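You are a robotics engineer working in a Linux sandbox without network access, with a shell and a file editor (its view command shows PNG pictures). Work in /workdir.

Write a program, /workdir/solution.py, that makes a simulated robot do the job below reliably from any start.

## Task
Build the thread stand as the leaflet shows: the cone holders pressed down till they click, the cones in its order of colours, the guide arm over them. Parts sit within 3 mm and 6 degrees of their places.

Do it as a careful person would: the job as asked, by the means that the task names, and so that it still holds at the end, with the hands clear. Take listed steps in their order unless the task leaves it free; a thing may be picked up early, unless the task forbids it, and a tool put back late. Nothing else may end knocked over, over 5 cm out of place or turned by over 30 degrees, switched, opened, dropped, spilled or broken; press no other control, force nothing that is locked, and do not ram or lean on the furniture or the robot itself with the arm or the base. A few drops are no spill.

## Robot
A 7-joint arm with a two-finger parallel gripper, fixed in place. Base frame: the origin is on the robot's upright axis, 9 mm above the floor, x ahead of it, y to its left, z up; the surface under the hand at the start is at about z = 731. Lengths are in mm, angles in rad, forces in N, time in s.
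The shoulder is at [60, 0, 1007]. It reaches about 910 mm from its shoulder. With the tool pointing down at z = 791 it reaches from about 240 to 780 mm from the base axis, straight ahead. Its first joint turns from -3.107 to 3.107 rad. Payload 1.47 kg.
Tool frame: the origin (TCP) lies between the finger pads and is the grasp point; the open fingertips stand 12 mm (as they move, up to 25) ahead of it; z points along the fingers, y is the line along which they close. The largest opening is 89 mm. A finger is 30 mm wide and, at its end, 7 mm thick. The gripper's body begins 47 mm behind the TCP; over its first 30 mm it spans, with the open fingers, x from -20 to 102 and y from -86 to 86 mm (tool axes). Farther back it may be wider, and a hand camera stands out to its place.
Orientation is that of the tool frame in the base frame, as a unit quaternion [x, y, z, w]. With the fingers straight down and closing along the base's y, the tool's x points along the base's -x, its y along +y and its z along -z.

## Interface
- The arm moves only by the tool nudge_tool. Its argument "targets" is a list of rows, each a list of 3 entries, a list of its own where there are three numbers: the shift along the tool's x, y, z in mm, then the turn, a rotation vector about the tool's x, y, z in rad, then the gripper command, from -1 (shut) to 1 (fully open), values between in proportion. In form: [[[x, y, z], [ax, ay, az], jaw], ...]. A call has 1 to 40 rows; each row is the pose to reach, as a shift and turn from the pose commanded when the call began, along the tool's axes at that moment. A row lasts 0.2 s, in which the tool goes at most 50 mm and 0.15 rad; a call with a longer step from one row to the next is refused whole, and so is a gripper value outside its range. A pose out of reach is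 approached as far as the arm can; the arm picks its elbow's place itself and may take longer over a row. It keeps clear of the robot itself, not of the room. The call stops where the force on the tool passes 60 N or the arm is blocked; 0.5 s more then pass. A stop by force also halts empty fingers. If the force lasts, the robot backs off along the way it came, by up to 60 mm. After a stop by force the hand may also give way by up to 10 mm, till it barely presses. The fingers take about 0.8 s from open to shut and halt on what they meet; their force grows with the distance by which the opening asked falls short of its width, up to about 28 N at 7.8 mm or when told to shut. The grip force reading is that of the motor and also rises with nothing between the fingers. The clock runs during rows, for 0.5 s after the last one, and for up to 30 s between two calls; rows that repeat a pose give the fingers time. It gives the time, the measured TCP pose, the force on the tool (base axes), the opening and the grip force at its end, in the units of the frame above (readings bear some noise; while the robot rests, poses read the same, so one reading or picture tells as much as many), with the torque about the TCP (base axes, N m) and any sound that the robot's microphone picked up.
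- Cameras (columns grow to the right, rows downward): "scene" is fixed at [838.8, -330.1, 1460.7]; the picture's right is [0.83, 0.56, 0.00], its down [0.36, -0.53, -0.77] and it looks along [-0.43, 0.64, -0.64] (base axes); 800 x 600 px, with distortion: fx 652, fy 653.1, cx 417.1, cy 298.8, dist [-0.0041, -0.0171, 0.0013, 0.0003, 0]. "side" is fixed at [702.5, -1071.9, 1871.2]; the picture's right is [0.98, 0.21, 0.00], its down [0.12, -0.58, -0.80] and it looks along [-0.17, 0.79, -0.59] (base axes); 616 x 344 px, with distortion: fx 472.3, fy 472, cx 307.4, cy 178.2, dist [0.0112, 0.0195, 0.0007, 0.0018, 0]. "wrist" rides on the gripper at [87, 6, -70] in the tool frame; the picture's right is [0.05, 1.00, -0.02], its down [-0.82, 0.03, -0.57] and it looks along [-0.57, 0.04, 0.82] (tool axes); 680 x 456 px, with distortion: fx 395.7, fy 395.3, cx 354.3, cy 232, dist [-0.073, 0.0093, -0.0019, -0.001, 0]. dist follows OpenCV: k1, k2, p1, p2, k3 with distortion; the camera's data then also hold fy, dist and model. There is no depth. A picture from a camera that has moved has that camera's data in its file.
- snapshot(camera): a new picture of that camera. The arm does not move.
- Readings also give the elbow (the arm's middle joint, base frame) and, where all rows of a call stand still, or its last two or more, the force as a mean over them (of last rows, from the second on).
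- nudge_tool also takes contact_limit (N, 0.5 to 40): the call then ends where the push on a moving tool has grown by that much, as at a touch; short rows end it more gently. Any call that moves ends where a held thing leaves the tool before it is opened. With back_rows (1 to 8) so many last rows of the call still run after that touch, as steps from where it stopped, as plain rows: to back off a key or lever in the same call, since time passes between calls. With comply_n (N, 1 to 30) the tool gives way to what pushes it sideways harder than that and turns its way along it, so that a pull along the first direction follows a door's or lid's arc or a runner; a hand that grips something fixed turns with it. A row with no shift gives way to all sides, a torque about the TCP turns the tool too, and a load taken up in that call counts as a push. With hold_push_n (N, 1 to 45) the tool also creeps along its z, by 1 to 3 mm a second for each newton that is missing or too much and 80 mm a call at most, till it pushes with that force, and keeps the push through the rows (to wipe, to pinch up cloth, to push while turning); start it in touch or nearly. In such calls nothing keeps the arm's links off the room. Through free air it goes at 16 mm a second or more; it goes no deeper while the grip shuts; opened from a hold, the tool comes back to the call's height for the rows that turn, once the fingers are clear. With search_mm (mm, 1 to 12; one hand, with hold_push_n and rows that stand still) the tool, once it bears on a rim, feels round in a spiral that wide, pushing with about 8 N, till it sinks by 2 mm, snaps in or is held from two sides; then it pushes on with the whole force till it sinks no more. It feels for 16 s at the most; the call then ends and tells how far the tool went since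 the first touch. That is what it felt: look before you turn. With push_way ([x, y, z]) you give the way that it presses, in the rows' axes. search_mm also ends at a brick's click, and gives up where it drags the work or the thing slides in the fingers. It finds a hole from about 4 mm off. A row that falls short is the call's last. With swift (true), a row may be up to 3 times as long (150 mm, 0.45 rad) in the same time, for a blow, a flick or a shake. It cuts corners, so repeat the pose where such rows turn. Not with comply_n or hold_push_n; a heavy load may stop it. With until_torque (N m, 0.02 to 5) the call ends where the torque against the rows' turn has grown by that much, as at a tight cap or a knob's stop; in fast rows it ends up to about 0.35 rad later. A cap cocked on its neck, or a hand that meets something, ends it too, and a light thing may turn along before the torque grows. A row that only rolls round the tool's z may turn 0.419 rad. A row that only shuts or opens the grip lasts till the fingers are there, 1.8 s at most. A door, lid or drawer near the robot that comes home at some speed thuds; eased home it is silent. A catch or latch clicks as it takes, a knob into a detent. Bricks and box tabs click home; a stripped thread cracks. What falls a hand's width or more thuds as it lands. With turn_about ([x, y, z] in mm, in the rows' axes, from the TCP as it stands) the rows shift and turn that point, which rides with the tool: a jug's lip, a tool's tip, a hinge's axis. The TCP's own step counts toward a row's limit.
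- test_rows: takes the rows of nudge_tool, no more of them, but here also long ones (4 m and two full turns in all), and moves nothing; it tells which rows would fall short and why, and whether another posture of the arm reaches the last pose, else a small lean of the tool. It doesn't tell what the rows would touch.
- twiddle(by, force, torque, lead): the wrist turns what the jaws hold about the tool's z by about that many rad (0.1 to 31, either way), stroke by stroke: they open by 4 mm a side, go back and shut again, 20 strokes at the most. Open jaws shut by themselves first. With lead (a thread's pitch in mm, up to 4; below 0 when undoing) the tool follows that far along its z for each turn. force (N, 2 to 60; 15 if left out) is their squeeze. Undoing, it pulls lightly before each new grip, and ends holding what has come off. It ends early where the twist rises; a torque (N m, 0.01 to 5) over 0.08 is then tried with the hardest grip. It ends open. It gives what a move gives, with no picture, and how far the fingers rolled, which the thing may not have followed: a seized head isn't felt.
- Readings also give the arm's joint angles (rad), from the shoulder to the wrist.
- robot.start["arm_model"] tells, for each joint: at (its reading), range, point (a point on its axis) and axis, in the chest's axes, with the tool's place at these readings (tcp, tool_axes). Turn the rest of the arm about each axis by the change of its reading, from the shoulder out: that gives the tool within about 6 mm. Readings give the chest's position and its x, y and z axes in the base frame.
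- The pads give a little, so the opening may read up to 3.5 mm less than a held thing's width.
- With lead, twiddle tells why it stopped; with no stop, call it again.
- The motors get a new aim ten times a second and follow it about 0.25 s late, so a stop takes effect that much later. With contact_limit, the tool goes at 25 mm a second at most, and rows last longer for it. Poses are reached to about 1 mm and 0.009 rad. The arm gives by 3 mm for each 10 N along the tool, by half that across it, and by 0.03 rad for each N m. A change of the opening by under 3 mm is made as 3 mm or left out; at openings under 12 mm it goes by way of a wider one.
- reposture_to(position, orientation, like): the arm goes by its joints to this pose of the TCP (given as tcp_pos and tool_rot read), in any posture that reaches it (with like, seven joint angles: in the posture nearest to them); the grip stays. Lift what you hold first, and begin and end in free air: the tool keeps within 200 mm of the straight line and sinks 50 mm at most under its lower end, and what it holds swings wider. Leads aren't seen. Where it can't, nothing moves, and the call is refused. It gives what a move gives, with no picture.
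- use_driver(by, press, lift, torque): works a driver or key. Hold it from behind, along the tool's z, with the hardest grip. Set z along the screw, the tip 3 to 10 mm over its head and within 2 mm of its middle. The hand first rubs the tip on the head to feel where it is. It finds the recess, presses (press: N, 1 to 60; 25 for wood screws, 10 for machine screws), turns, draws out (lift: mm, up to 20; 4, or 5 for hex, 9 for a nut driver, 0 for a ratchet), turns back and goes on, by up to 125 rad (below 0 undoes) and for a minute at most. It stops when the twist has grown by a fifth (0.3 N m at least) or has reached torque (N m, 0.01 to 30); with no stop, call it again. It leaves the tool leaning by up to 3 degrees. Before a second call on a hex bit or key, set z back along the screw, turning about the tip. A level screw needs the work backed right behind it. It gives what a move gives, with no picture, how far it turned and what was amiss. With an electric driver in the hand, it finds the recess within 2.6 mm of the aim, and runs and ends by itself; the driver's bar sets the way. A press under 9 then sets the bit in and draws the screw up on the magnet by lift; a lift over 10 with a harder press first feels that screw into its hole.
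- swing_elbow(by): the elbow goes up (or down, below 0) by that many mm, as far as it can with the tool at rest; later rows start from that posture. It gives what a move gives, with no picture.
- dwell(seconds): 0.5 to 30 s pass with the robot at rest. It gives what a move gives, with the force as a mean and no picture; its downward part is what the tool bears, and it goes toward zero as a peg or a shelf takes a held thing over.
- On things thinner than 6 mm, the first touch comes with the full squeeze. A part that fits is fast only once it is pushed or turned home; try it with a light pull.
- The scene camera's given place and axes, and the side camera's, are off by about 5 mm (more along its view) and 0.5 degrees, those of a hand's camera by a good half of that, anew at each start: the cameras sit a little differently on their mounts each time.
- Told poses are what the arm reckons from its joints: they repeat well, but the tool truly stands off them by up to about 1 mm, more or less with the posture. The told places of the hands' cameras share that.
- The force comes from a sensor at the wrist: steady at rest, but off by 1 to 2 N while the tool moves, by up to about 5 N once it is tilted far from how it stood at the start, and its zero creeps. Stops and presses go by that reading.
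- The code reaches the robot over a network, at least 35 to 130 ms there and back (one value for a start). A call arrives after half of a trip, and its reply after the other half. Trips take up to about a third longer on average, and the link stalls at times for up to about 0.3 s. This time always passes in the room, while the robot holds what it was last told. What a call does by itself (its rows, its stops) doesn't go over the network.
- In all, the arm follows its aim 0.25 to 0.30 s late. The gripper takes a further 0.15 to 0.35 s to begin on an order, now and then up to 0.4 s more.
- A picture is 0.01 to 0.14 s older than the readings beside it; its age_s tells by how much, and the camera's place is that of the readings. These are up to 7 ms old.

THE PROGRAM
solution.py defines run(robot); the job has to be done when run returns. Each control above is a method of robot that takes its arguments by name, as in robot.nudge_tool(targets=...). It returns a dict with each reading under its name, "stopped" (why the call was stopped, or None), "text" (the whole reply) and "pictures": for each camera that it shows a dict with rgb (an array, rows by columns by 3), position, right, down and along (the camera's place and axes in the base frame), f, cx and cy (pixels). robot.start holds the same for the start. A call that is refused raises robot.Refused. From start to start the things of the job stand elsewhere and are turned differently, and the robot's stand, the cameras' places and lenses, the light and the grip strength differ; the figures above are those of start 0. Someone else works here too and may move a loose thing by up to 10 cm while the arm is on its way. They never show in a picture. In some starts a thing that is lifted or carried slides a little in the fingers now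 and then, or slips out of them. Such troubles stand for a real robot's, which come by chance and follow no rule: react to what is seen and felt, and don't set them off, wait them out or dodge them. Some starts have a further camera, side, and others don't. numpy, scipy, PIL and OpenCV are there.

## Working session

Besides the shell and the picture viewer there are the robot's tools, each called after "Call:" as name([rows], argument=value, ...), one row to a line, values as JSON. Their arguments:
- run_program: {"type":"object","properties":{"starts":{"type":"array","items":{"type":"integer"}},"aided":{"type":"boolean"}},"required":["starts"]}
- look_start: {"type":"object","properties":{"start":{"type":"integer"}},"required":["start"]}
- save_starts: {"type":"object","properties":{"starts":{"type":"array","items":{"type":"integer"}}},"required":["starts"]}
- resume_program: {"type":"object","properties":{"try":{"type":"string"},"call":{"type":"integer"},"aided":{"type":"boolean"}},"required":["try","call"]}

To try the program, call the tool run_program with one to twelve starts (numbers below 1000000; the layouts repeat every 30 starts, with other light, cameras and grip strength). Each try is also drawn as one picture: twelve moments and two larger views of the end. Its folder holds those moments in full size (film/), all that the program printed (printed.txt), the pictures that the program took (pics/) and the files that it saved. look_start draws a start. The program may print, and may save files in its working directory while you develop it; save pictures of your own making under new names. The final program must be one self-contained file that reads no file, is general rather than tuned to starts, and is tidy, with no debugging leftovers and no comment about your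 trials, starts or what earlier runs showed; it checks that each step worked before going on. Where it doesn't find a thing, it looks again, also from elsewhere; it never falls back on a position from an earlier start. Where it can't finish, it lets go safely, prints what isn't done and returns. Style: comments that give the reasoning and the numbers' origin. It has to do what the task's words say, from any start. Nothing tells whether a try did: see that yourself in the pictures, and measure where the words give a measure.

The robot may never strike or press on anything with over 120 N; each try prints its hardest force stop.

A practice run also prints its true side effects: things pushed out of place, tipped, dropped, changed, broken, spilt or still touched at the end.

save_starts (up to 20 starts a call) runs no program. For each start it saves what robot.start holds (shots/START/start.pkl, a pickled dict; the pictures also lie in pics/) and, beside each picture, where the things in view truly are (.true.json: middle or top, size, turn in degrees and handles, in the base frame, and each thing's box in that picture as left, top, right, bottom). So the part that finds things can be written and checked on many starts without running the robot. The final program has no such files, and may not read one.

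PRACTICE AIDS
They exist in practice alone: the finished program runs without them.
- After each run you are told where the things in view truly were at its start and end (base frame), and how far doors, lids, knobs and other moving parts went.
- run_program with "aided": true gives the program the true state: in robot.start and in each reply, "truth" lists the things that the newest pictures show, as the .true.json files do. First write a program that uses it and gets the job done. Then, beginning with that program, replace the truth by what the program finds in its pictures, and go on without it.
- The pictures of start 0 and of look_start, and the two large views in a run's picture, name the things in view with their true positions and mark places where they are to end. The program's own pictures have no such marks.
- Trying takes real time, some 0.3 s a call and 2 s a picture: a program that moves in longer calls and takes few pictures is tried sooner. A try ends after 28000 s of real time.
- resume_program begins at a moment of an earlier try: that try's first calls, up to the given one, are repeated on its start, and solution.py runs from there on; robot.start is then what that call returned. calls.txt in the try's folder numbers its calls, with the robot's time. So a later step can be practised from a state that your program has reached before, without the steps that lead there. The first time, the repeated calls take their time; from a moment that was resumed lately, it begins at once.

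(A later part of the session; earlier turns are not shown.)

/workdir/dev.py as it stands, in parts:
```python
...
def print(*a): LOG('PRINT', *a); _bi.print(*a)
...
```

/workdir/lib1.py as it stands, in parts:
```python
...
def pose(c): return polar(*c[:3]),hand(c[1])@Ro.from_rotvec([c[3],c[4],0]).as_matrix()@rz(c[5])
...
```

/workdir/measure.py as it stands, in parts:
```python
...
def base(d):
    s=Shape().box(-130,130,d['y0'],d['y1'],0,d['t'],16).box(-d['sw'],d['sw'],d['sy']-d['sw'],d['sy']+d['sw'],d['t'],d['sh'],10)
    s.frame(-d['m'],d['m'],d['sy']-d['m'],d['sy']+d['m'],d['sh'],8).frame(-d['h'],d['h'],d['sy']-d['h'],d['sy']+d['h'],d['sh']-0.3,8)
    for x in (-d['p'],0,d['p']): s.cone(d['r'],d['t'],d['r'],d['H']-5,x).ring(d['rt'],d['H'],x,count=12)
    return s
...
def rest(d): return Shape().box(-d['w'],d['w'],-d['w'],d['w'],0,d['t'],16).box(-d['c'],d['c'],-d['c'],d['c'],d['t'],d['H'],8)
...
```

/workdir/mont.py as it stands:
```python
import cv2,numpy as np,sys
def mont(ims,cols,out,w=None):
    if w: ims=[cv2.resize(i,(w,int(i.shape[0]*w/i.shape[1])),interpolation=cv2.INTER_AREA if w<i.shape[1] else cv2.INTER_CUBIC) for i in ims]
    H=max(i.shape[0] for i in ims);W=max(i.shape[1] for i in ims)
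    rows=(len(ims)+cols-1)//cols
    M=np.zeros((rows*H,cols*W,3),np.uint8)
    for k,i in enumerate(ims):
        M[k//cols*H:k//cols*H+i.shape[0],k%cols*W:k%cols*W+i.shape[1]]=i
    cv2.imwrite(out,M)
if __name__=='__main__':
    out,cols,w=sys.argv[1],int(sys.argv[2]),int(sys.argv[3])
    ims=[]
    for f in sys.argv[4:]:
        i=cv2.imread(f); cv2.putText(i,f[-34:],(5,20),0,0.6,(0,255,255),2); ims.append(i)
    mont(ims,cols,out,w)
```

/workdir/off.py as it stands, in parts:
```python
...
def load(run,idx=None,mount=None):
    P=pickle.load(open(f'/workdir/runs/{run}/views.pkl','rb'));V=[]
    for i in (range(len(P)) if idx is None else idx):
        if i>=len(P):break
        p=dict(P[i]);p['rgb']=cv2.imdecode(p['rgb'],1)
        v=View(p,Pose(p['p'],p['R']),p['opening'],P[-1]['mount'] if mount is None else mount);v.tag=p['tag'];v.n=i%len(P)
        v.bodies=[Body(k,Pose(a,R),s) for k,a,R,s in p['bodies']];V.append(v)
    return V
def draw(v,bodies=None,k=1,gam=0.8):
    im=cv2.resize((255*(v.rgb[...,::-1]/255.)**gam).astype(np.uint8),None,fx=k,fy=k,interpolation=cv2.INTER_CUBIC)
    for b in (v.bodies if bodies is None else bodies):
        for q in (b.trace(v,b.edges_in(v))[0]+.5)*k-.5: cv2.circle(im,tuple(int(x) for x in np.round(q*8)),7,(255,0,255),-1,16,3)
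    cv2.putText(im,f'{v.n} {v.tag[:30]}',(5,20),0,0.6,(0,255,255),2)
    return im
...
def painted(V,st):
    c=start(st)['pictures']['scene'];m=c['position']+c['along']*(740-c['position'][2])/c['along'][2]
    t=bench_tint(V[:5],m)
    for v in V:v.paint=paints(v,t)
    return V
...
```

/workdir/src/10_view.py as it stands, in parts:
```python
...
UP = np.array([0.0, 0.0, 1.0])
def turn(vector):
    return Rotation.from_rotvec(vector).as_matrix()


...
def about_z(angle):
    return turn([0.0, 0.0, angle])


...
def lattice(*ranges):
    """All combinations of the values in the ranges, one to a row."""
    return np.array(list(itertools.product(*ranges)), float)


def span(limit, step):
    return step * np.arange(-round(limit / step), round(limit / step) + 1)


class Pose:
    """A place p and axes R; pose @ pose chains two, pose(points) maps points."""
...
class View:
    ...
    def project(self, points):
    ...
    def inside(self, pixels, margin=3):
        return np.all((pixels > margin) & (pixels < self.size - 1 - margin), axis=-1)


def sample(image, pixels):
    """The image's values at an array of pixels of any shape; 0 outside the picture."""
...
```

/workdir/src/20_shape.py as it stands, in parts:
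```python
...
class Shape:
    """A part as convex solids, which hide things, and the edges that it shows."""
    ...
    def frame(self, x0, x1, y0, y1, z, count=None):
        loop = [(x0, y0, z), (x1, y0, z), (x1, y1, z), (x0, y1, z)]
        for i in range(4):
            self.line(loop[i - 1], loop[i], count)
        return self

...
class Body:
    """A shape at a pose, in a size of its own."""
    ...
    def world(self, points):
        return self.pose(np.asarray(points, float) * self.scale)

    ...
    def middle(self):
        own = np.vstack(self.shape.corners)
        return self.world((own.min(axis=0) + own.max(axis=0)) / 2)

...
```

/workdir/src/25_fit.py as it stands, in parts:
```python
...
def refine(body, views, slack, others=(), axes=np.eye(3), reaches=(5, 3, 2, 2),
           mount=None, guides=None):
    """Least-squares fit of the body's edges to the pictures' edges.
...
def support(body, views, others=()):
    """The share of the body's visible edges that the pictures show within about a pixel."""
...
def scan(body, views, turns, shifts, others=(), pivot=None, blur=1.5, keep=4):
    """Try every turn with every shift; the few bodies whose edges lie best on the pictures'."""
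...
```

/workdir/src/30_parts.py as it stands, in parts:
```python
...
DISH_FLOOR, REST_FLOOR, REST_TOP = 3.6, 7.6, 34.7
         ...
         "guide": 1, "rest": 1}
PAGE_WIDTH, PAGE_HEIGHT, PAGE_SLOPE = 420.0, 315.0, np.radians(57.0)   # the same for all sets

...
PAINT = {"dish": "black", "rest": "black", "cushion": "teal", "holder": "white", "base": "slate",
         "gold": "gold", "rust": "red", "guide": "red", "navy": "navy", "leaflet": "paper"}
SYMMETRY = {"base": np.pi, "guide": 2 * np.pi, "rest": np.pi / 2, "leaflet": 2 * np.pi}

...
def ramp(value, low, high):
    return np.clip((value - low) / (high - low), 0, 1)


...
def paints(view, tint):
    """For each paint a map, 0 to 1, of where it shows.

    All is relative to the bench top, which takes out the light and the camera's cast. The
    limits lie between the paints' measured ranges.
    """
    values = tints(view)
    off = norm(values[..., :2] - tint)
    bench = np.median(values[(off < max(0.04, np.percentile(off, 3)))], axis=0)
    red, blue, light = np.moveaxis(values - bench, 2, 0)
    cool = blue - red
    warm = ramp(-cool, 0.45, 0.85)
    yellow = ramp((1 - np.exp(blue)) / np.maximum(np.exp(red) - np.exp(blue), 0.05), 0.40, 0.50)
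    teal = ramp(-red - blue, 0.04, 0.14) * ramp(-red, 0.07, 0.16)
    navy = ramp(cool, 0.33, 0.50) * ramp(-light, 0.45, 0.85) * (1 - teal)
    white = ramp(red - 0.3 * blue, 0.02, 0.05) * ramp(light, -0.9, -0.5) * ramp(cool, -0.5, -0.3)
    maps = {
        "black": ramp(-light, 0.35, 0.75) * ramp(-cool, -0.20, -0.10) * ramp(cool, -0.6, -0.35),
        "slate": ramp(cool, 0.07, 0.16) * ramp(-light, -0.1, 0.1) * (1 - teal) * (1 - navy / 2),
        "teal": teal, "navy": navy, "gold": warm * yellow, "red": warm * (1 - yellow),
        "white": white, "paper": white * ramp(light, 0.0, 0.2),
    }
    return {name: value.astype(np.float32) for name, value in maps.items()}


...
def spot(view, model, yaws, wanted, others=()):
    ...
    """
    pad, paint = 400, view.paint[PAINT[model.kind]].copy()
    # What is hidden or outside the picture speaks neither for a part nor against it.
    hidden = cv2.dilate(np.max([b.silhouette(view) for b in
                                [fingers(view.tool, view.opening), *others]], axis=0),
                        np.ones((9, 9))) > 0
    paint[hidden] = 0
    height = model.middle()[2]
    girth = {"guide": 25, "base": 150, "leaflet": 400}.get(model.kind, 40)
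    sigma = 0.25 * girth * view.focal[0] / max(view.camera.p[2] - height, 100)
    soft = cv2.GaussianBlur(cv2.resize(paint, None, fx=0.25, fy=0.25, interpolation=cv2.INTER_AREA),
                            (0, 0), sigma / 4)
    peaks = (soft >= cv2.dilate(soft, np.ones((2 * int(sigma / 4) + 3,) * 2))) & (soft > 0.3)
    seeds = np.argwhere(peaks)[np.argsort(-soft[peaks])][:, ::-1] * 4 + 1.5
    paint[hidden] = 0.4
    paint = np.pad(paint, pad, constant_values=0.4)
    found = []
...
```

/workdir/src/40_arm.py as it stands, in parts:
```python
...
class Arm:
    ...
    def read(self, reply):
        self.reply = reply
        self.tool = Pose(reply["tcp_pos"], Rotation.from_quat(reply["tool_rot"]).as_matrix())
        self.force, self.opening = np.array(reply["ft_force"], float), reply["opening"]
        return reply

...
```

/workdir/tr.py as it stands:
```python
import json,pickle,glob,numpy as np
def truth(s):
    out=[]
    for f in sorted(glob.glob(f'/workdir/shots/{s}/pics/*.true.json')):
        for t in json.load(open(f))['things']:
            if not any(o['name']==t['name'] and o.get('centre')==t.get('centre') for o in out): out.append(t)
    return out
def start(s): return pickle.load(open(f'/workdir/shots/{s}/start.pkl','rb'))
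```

View /workdir/v/a.png

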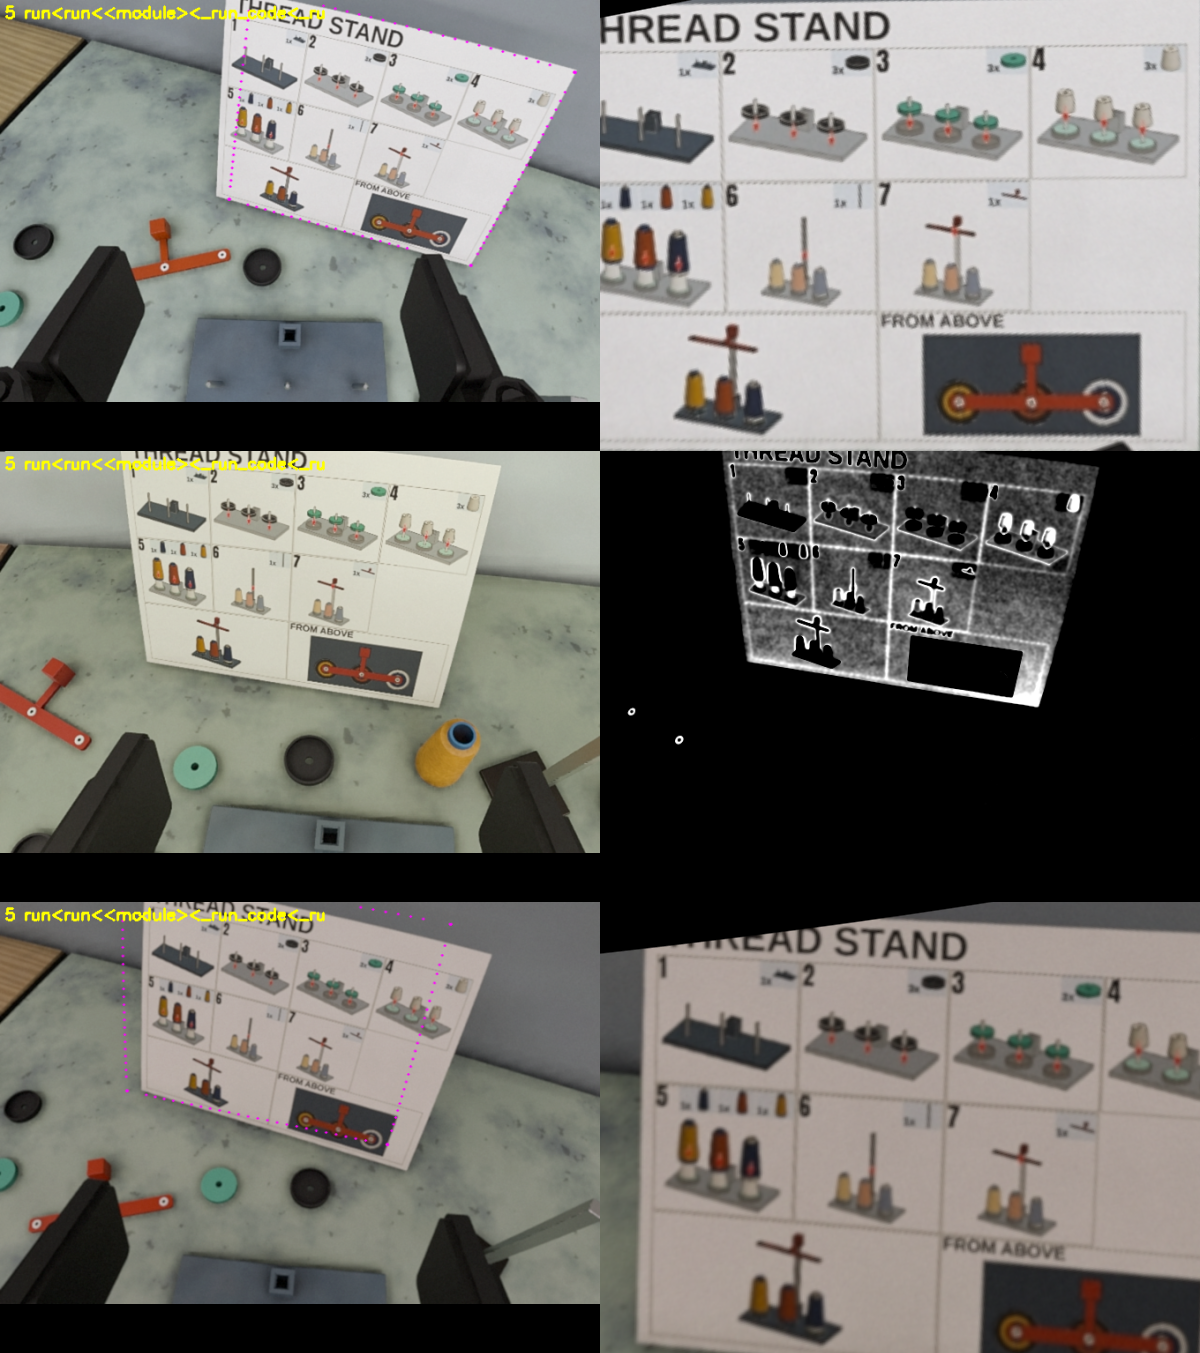

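```bash
cd /workdir; python3 - <<'E'
s=open('src/30_parts.py').read()
s=s.replace(''', "navy": "navy", "leaflet": "paper"}''',''', "navy": "navy"}''').replace(''', "rest": np.pi / 2, "leaflet": 2 * np.pi}''',''', "rest": np.pi / 2, "mast": np.pi / 2}''')
s=s.replace('''"white": white, "paper": white * ramp(light, 0.0, 0.2),''','''"white": white,''').replace(', "leaflet": 400}','}')
s=s.replace('420.0, 315.0, np.radians(57.0)','420.0, 306.0, np.radians(60.0)')
open('src/30_parts.py','w').write(s)
E
cat >> src/50_bench.py <<'E'
def find_leaflet(views, near, yaw):
    """The leaflet, sought round this place and yaw as a page brighter than all beside it."""
    # Closing takes the print off the page.
    lights = [cv2.morphologyEx(np.log(cv2.GaussianBlur(v.rgb[..., 0].astype(np.float32), (0, 0), 1.5)
                                      + 6), cv2.MORPH_CLOSE, np.ones((15, 15))) for v in views]
    half = PAGE_WIDTH / 2
    border = Shape().frame(-half, half, 0, PAGE_HEIGHT, 0, 9).edges
    inward = np.cross(UP, border[:, 3:])
    for reach, step, spin in ((260, 20, 0.8), (30, 5, 0.15)):
        places = near + lattice(span(reach, step), span(reach, step), [0])
        yaws = yaw + span(spin, step / 200)
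        score, seen = np.zeros((2, len(yaws), len(places)))
        for i, (view, light) in itertools.product(range(len(yaws)), zip(views, lights)):
            R = about_z(yaws[i]) @ turn([PAGE_SLOPE, 0, 0])
            on, off = (view.project((border[:, :3] + side * step * inward) @ R.T + places[:, None])
                       for side in (0.8, -0.8))
            valid = view.inside(on) & view.inside(off)
            score[i] += (valid * np.tanh((sample(light, on) - sample(light, off)) / 0.2)).sum(1)
            seen[i] += valid.sum(1)
        score /= seen + 20
        i, j = np.unravel_index(score.argmax(), score.shape)
        yaw, near = yaws[i], places[j]
    if score.max() < 0.3:
        return None
    return Body("leaflet", Pose(near, about_z(yaw) @ turn([PAGE_SLOPE, 0, 0])))


def read_leaflet(view, leaflet):
    """The cones' colours in step 5, from left to right with the socket behind; None if unclear."""
    # Step 5 is the first panel of the page's second row; it is sampled at 1 mm.
    x, y = np.meshgrid(np.arange(-205.0, -95), np.arange(90.0, 185))
    pixels = view.project(leaflet.world(np.dstack([x, y, 0 * x])))
    inks = {"gold": view.paint["gold"], "rust": view.paint["red"],
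            "navy": view.paint["navy"] + view.paint["black"]}
    places = {}
    for colour, ink in inks.items():
        # Opening removes digits, arrows and outlines; the parts list's cones are smaller.
        mask = cv2.morphologyEx((sample(ink, pixels) > 0.4).astype(np.uint8), cv2.MORPH_OPEN,
                                np.ones((4, 4)))
        count, _, stats, middles = cv2.connectedComponentsWithStats(mask)
        if count < 2 or stats[1:, cv2.CC_STAT_AREA].max() < 60:
            return None
        places[colour] = middles[1 + stats[1:, cv2.CC_STAT_AREA].argmax()]
    order = sorted(places, key=lambda colour: places[colour][0])
    gaps = np.diff([places[colour] for colour in order], axis=0)
    # The drawn cones stand side by side, 23 mm apart.
    return order if np.all(np.abs(gaps - [23, 0]) < [8, 14]) else None


def find_mast(view, rest):
    """The mast in its rest, whose hole lets it stand a little turned and askew."""
    mast = Body("mast", Pose(rest.world([0, 0, REST_FLOOR]), rest.pose.R), rest.scale)
    turns = [turn([a, b, 0]) @ about_z(c)
             for a, b, c in lattice(span(0.016, 0.008), span(0.016, 0.008), span(0.3, 0.075))]
    trials = scan(mast, [view], turns, lattice(span(3, 1), span(3, 1), [0]), [rest], keep=8)
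    return max((refine(b, [view], [2, 2, 1, 0.02, 0.02, 0.1, 0], [rest]) for b in trials),
               key=lambda b: support(b, [view], [rest]))


E
cat > t2.py <<'E'
from off import *
ims=[]
for st in (0,3,4):
    V=painted(load(f'006_start{st}'),st);base=V[-1].bodies[0];z=base.pose.p[2];v=V[5]
    t0=time.time();b=find_leaflet(V[:5],base.pose([0,260,0]),base.pose.yaw);print(time.time()-t0)
    print(b.middle(),np.degrees(b.pose.yaw),[(t['centre'],t['yaw']) for t in truth(st) if 'leaf' in t['name']],read_leaflet(v,b))
    ims.append(draw(v,[b]))
    b=find_leaflet(V[:6],base.pose([0,260,0]),base.pose.yaw);print(b.middle(),np.degrees(b.pose.yaw),read_leaflet(v,b))
    b=refine(b,V[:6],[30,30,5,.05,.05,.2,0],reaches=(5,4,3,2))
    print(b.pose.p-[0,0,z],b.middle(),np.degrees(b.pose.yaw),np.degrees(b.pose.tilt),b.scale,support(b,[v]))
    ims.append(draw(v,[b]))
mont(ims,3,'v/a.png',600)
E
python3 t2.py
```

```text
0.39992785453796387
[657.96 599.23 863.29] -39.512684278083356 [] ['gold', 'rust', 'navy']
[657.96 599.23 863.29] -39.512684278083356 ['gold', 'rust', 'navy']
[607.93 538.76  -1.3 ] [655.15 595.59 863.98] -39.229867248864736 61.50204982298711 1.0 0.6881772244718098
0.39499521255493164
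[795.43  55.37 881.02] -98.8503646239602 [([813.0, 52.0, 881.0], -99.0)] ['gold', 'rust', 'navy']
[795.43  55.37 881.02] -98.8503646239602 ['gold', 'rust', 'navy']
[717.6   67.75   3.28] [792.21  55.63 885.33] -98.65196769838082 60.77236864705334 1.0 0.6375950029292213
0.39853763580322266
[787.72 -53.85 867.81] -90.97727147830962 [([803.0, -54.0, 868.0], -91.0)] ['gold', 'rust', 'navy']
[787.72 -48.85 867.81] -90.97727147830962 ['gold', 'rust', 'navy']
[707.81 -50.14   1.88] [782.14 -52.62 871.39] -90.7118433169224 61.300628821774794 1.0 0.6772249836600228
```

View /workdir/v/a.png

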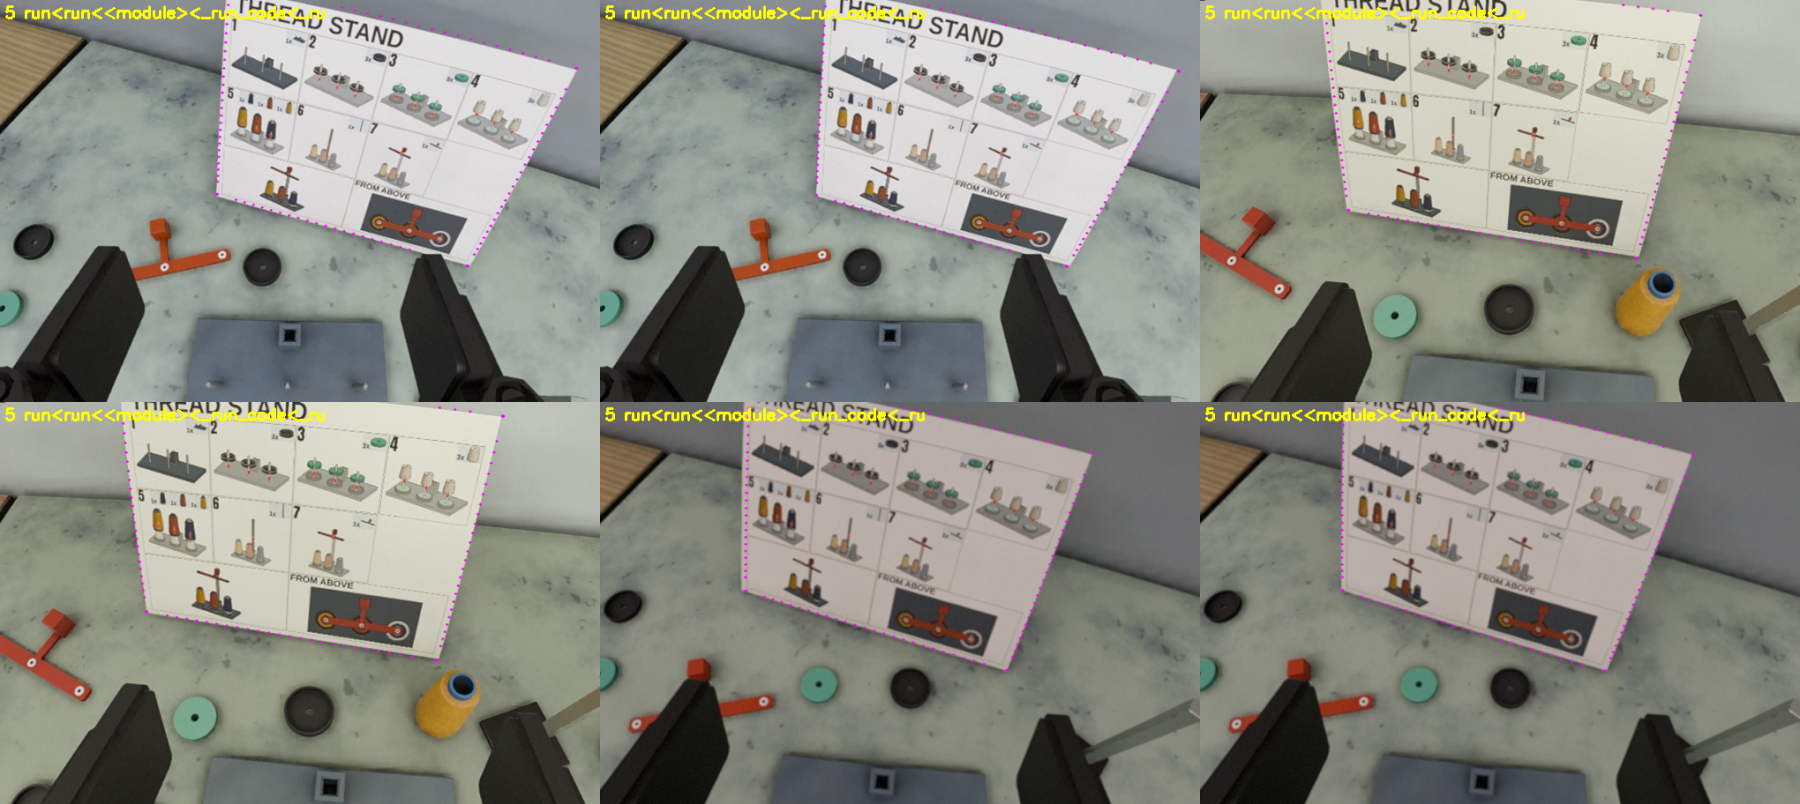

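```bash
cd /workdir && ls -la . src && cat src/00_head.py src/10_view.py src/20_shape.py
```

```text
.:
total 144
drwxr-xr-x  8 agent agent  4096 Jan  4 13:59 .
drwxr-xr-x 22 root  root   4096 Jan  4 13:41 ..
-rw-r--r--  1 agent agent  1799 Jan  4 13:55 col.py
-rw-r--r--  1 agent agent   610 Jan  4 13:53 crop.py
-rw-r--r--  1 agent agent  1794 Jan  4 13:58 dev.py
-rw-r--r--  1 agent agent  1692 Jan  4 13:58 exp1.py
-rw-r--r--  1 agent agent   136 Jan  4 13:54 head.py
-rw-r--r--  1 agent agent  6620 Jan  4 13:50 known.py
-rw-r--r--  1 agent agent  1608 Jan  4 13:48 lib0.py
-rw-r--r--  1 agent agent  3196 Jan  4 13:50 lib1.py
-rw-r--r--  1 agent agent  4488 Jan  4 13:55 measure.py
-rw-r--r--  1 agent agent   708 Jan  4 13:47 mont.py
-rw-r--r--  1 agent agent  1488 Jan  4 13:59 off.py
drwxr-xr-x  2 agent agent  4096 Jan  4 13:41 pics
drwxr-xr-x 13 agent agent  4096 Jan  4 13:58 runs
drwxr-xr-x 42 agent agent  4096 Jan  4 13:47 shots
-rw-r--r--  1 agent agent   347 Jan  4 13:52 show.py
-rw-r--r--  1 agent agent 40478 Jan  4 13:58 solution.py
drwxr-xr-x  2 agent agent  4096 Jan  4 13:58 src
drwxr-xr-x  3 agent agent  4096 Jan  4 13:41 start0
-rw-r--r--  1 agent agent   732 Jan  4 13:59 t2.py
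-rw-r--r--  1 agent agent  1805 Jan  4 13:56 t_spot.py
-rw-r--r--  1 agent agent   382 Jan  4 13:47 tr.py
drwxr-xr-x  2 agent agent  4096 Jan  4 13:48 v
-rw-r--r--  1 agent agent  4070 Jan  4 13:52 vis0.py

src:
total 64
drwxr-xr-x 2 agent agent 4096 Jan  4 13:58 .
drwxr-xr-x 8 agent agent 4096 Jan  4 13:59 ..
-rw-r--r-- 1 agent agent  293 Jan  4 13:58 00_head.py
-rw-r--r-- 1 agent agent 4656 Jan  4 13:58 10_view.py
-rw-r--r-- 1 agent agent 8508 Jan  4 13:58 20_shape.py
-rw-r--r-- 1 agent agent 3893 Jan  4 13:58 25_fit.py
-rw-r--r-- 1 agent agent 8462 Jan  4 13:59 30_parts.py
-rw-r--r-- 1 agent agent 7494 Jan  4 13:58 40_arm.py
-rw-r--r-- 1 agent agent 6934 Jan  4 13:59 50_bench.py
"""Build the thread stand: dishes, cushions, holders, cones, mast, guide arm."""

import functools
import itertools

import cv2
import numpy as np
from scipy.spatial.transform import Rotation


class Trouble(Exception):
    """A step did not work; the message says what was seen or felt."""


# ---------------------------------------------------------------- geometry

UP = np.array([0.0, 0.0, 1.0])


def turn(vector):
    return Rotation.from_rotvec(vector).as_matrix()


def turn_of(matrix):
    return Rotation.from_matrix(matrix).as_rotvec()


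def about_z(angle):
    return turn([0.0, 0.0, angle])


def wrap(angle, period=2 * np.pi):
    return (angle + period / 2) % period - period / 2


def norm(v):
    return np.linalg.norm(v, axis=-1)


def unit(v):
    return v / np.maximum(norm(v), 1e-9)[..., None]


def level(angle):
    return np.array([np.cos(angle), np.sin(angle), 0.0])


def bearing(v):
    return np.arctan2(v[1], v[0])


def shortest_turn(a, b):
    """The least rotation that takes the unit vector a to b."""
    return turn(unit(np.cross(a, b)) * np.arccos(np.clip(a @ b, -1, 1)))


def lattice(*ranges):
    """All combinations of the values in the ranges, one to a row."""
    return np.array(list(itertools.product(*ranges)), float)


def span(limit, step):
    return step * np.arange(-round(limit / step), round(limit / step) + 1)


class Pose:
    """A place p and axes R; pose @ pose chains two, pose(points) maps points."""

    def __init__(self, p=(0, 0, 0), R=None):
        self.p = np.array(p, float)
        self.R = np.eye(3) if R is None else np.array(R, float)

    def __matmul__(self, other):
        return Pose(self(other.p), self.R @ other.R)

    def __call__(self, points):
        return np.asarray(points, float) @ self.R.T + self.p

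    def inverse(self):
        return Pose(-self.p @ self.R, self.R.T)

    def shifted(self, by):
        return Pose(self.p + by, self.R)

    def at_height(self, z):
        return Pose([self.p[0], self.p[1], z], self.R)

    @property
    def yaw(self):
        return bearing(self.R[:, 0])

    @property
    def tilt(self):
        return np.arccos(np.clip(self.R[2, 2], -1, 1))


# ---------------------------------------------------------------- pictures

class View:
    """A picture of the wrist camera, with the camera's place."""

    def __init__(self, picture, tool, opening, mount):
        self.rgb, self.tool, self.opening = picture["rgb"], tool, opening
        self.size = np.array(self.rgb.shape[1::-1])
        self.focal = np.array([picture["f"], picture.get("fy", picture["f"])])
        self.centre = np.array([picture["cx"], picture["cy"]])
        self.dist = np.array(picture.get("dist", np.zeros(5)), float)
        axes = np.column_stack([picture[k] for k in ("right", "down", "along")])
        self.told = Pose(picture["position"], turn(turn_of(axes)))
        self.remount(mount)
        # The square root evens out the contrast of edges on dark and on bright parts.
        self.tone = cv2.GaussianBlur(np.sqrt(self.rgb.astype(np.float32) + 4), (0, 0), 0.7)

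    def remount(self, mount):
        """Correct the told place by the camera's shift and turn on its bracket."""
        self.camera = self.told @ Pose(mount[:3], turn(mount[3:6]))

    def project(self, points):
        c = (np.asarray(points, float) - self.camera.p) @ self.camera.R
        # Clipped because the distortion polynomial folds back far outside the picture.
        xy = np.clip(c[..., :2] / np.maximum(c[..., 2:], 1.0), -1.4, 1.4)
        x, y = xy[..., 0], xy[..., 1]
        k1, k2, p1, p2, k3 = self.dist
        r = x * x + y * y
        g = 1 + r * (k1 + r * (k2 + r * k3))
        bent = np.stack([x * g + 2 * p1 * x * y + p2 * (r + 2 * x * x),
                         y * g + 2 * p2 * x * y + p1 * (r + 2 * y * y)], -1)
        return bent * self.focal + self.centre

    def rays(self, pixels):
        """Lines of sight in the camera's own axes."""
        flat = ((np.asarray(pixels, float) - self.centre) / self.focal).reshape(-1, 1, 2)
        xy = cv2.undistortPoints(flat, np.eye(3), self.dist).reshape(-1, 2)
        return np.column_stack([xy, np.ones(len(xy))])

    def hit(self, rays, z):
        """Where these lines of sight reach the height z."""
        way = rays @ self.camera.R.T
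        return self.camera.p + way * ((z - self.camera.p[2]) / np.minimum(way[:, 2:], -1e-3))

    def inside(self, pixels, margin=3):
        return np.all((pixels > margin) & (pixels < self.size - 1 - margin), axis=-1)


def sample(image, pixels):
    """The image's values at an array of pixels of any shape; 0 outside the picture."""
    flat = pixels.reshape(-1, 2).astype(np.float32)
    grid = np.pad(flat, ((0, 1024 - len(flat) % 1024), (0, 0))).reshape(-1, 1024, 2)
    values = cv2.remap(image, grid, None, cv2.INTER_LINEAR).reshape((-1,) + image.shape[2:])
    return values[:len(flat)].reshape(pixels.shape[:-1] + image.shape[2:])


# ---------------------------------------------------------------- shapes and their fit to pictures

class Shape:
    """A part as convex solids, which hide things, and the edges that it shows."""

    def __init__(self):
        self.solids = []       # each a list of planes (nx, ny, nz, d); inside is n.x < d
        self.corners = []      # the vertices of each solid
        self.flanks = []       # round solids, whose outline depends on the viewpoint
        self.edges = np.zeros((0, 6))   # point and tangent
        self.skin = []         # points all over each solid, for keeping clear of it

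    def line(self, a, b, count=None):
        a, b = np.array(a, float), np.array(b, float)
        count = count or int(np.clip(norm(b - a) / 2.5, 5, 24))
        points = a + np.linspace(0.08, 0.92, count)[:, None] * (b - a)
        self.edges = np.vstack([self.edges, np.hstack([points, np.tile(unit(b - a), (count, 1))])])
        return self

    def ring(self, r, z, x=0.0, y=0.0, count=None):
        a = np.linspace(0, 2 * np.pi, count or int(np.clip(4 * r, 12, 48)), endpoint=False)
        rows = np.column_stack([x + r * np.cos(a), y + r * np.sin(a), z + 0 * a,
                                -np.sin(a), np.cos(a), 0 * a])
        self.edges = np.vstack([self.edges, rows])
        return self

    def frame(self, x0, x1, y0, y1, z, count=None):
        loop = [(x0, y0, z), (x1, y0, z), (x1, y1, z), (x0, y1, z)]
        for i in range(4):
            self.line(loop[i - 1], loop[i], count)
        return self

    def box(self, x0, x1, y0, y1, z0, z1, count=None):
        self.solids.append(np.column_stack([np.vstack([np.eye(3), -np.eye(3)]),
                                            [x1, y1, z1, -x0, -y0, -z0]]))
        self.corners.append(np.array(list(itertools.product((x0, x1), (y0, y1), (z0, z1)))))
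        grid = lattice(*(np.linspace(a, b, int(np.clip((b - a) / 6, 2, 30)))
                         for a, b in ((x0, x1), (y0, y1), (z0, z1))))
        self.skin.append(grid[np.any((grid == [x0, y0, z0]) | (grid == [x1, y1, z1]), axis=1)])
        for x, y in itertools.product((x0, x1), (y0, y1)):
            self.line((x, y, z0), (x, y, z1), count)
        return self.frame(x0, x1, y0, y1, z1, count)

    def cone(self, r0, z0, r1, z1, x=0.0, y=0.0):
        out = np.array([level(a) for a in np.linspace(0, 2 * np.pi, 24, endpoint=False)])
        low, high = [x, y, z0] + r0 * out, [x, y, z1] + r1 * out
        normals = unit(out * (z1 - z0) + UP * (r0 - r1))
        sides = np.column_stack([normals, np.sum(normals * low, axis=1)])
        self.solids.append(np.vstack([sides, [0, 0, 1, z1], [0, 0, -1, -z0]]))
        self.corners.append(np.vstack([low, high]))
        self.skin.append(np.vstack(np.linspace(low, high, int(2 + (z1 - z0) / 10))))
        if z1 - z0 > 15:
            self.flanks.append((x, y, r0, z0, r1, z1))
        return self

    def outline(self, eye):
        """All edges, with the lines along which sight from eye grazes the round solids."""
        rows = [self.edges]
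        for x, y, r0, z0, r1, z1 in self.flanks:
            to_eye = eye - [x, y, z0]
            ratio = (r0 + (r1 - r0) * to_eye[2] / (z1 - z0)) / max(norm(to_eye[:2]), 1e-6)
            for side in (-1, 1) if abs(ratio) < 0.95 else ():
                out = level(bearing(to_eye) + side * np.arccos(ratio))
                rows.append(Shape().line([x, y, z0] + r0 * out, [x, y, z1] + r1 * out, 14).edges)
        return np.vstack(rows)

    def hides(self, points, eye, grow=-0.4):
        """Which points lie behind the shape. Shrunk a little, it spares its own front edges."""
        hidden = np.zeros(len(points), bool)
        for planes in self.solids:
            gap = planes[:, 3] + grow - points @ planes[:, :3].T
            rate = (eye - points) @ planes[:, :3].T
            when = gap / np.where(np.abs(rate) < 1e-9, 1e-9, rate)
            enter = np.where(rate <= -1e-9, when, 0).max(axis=1)
            leave = np.where(rate > -1e-9, when, 1).min(axis=1)
            hidden |= enter < leave
        return hidden

    def distance(self, points):
        """A lower bound of each point's distance from the shape."""
        return np.min([(points @ s[:, :3].T - s[:, 3]).max(axis=1) for s in self.solids], axis=0)


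class Body:
    """A shape at a pose, in a size of its own."""

    def __init__(self, kind, pose, scale=1.0, shape=None):
        self.kind, self.pose, self.scale = kind, pose, scale
        self.shape = shape or SHAPES[kind]

    def moved(self, pose):
        return Body(self.kind, pose, self.scale, self.shape)

    def world(self, points):
        return self.pose(np.asarray(points, float) * self.scale)

    def own(self, points):
        return self.pose.inverse()(points) / self.scale

    def hides(self, points, eye, grow):
        return self.shape.hides(self.own(points), self.own(eye), grow)

    def distance(self, points):
        return self.shape.distance(self.own(points)) * self.scale

    def corners(self):
        return self.world(np.vstack(self.shape.corners))

    def middle(self):
        own = np.vstack(self.shape.corners)
        return self.world((own.min(axis=0) + own.max(axis=0)) / 2)

    def edges_in(self, view, others=()):
        """The edge points (own frame) that this picture can show."""
        eye = self.own(view.camera.p)
        edges = self.shape.outline(eye)
        edges = edges[view.inside(view.project(self.world(edges[:, :3])), 5)]
        edges = edges[~self.shape.hides(edges[:, :3], eye)]
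        for other in [fingers(view.tool, view.opening), *others]:
            edges = edges[~other.hides(self.world(edges[:, :3]), view.camera.p, 1.0)]
        return edges

    def trace(self, view, edges):
        """The pixels of these edge points and the edges' directions in the picture."""
        pixels = view.project(self.world(edges[:, :3]))
        return pixels, unit(view.project(self.world(edges[:, :3] + 0.1 * edges[:, 3:])) - pixels)

    def silhouette(self, view):
        mask = np.zeros(view.rgb.shape[:2], np.uint8)
        for corners in self.shape.corners:
            hull = cv2.convexHull(np.round(8 * view.project(self.world(corners))).astype(np.int32))
            cv2.fillConvexPoly(mask, hull, 1, shift=3)
        return mask


def tip_ahead(opening):
    """How far the fingertips stand ahead of the TCP. They swing on links 55 mm long, which
    gives the stated 12 mm when open and 25 mm at the most."""
    return np.sqrt(55.0 ** 2 - (opening / 2 - 9) ** 2) - 30.0


@functools.lru_cache(maxsize=None)
def finger_shape(opening):
    half, tip, shape = opening / 2, tip_ahead(opening), Shape()
    for thick, z0, z1 in ((8, tip - 12, tip), (14, tip - 38, tip - 12), (33, tip - 68, tip - 38)):
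        shape.box(-15.5, 15.5, half, half + thick, z0, z1)
        shape.box(-15.5, 15.5, -half - thick, -half, z0, z1)
    return shape


def fingers(tool, opening):
    return Body("fingers", tool, shape=finger_shape(round(opening)))


def contrast_across(view, pixels, along, reach):
    """Edge strength at half-pixel steps across each edge, averaged over 5 px along it."""
    across = along[:, ::-1] * [1, -1]
    steps = np.arange(-reach - 1, reach + 1.01, 0.5)
    grid = (pixels[:, None, None] + steps[:, None, None] * across[:, None, None]
            + np.array([-2.0, 0.0, 2.0])[:, None] * along[:, None, None])
    profile = sample(view.tone, np.clip(grid, 0, view.size - 1)).mean(axis=2)
    return steps[1:-1], across, norm(profile[:, 2:] - profile[:, :-2])


def match_edges(body, view, others, reach):
    """For each visible edge point: the nearest clear edge of the picture, and its weight."""
    edges = body.edges_in(view, others)
    if len(edges) == 0:
        return edges, np.zeros((0, 2)), np.zeros((0, 2)), np.zeros(0)
    pixels, along = body.trace(view, edges)
    steps, across, strength = contrast_across(view, pixels, along, reach)
    a, b, c = strength[:, :-2], strength[:, 1:-1], strength[:, 2:]
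    merit = (b >= a) * (b > c) * b / (b + 0.6) * np.exp(-0.5 * (steps[1:-1] / (0.8 * reach)) ** 2)
    best = merit.argmax(axis=1)
    a, b, c, merit = (v[np.arange(len(best)), best] for v in (a, b, c, merit))
    offset = steps[1:-1][best] + np.clip(0.25 * (a - c) / np.minimum(a + c - 2 * b, -1e-6), -1, 1)
    # Grain alone gives a strength of about 0.1; from 0.5 on an edge counts fully.
    weight = (merit > 0) * np.clip((b - 0.12) / 0.38, 0, 1)
    return edges, pixels + offset[:, None] * across, across, weight
```

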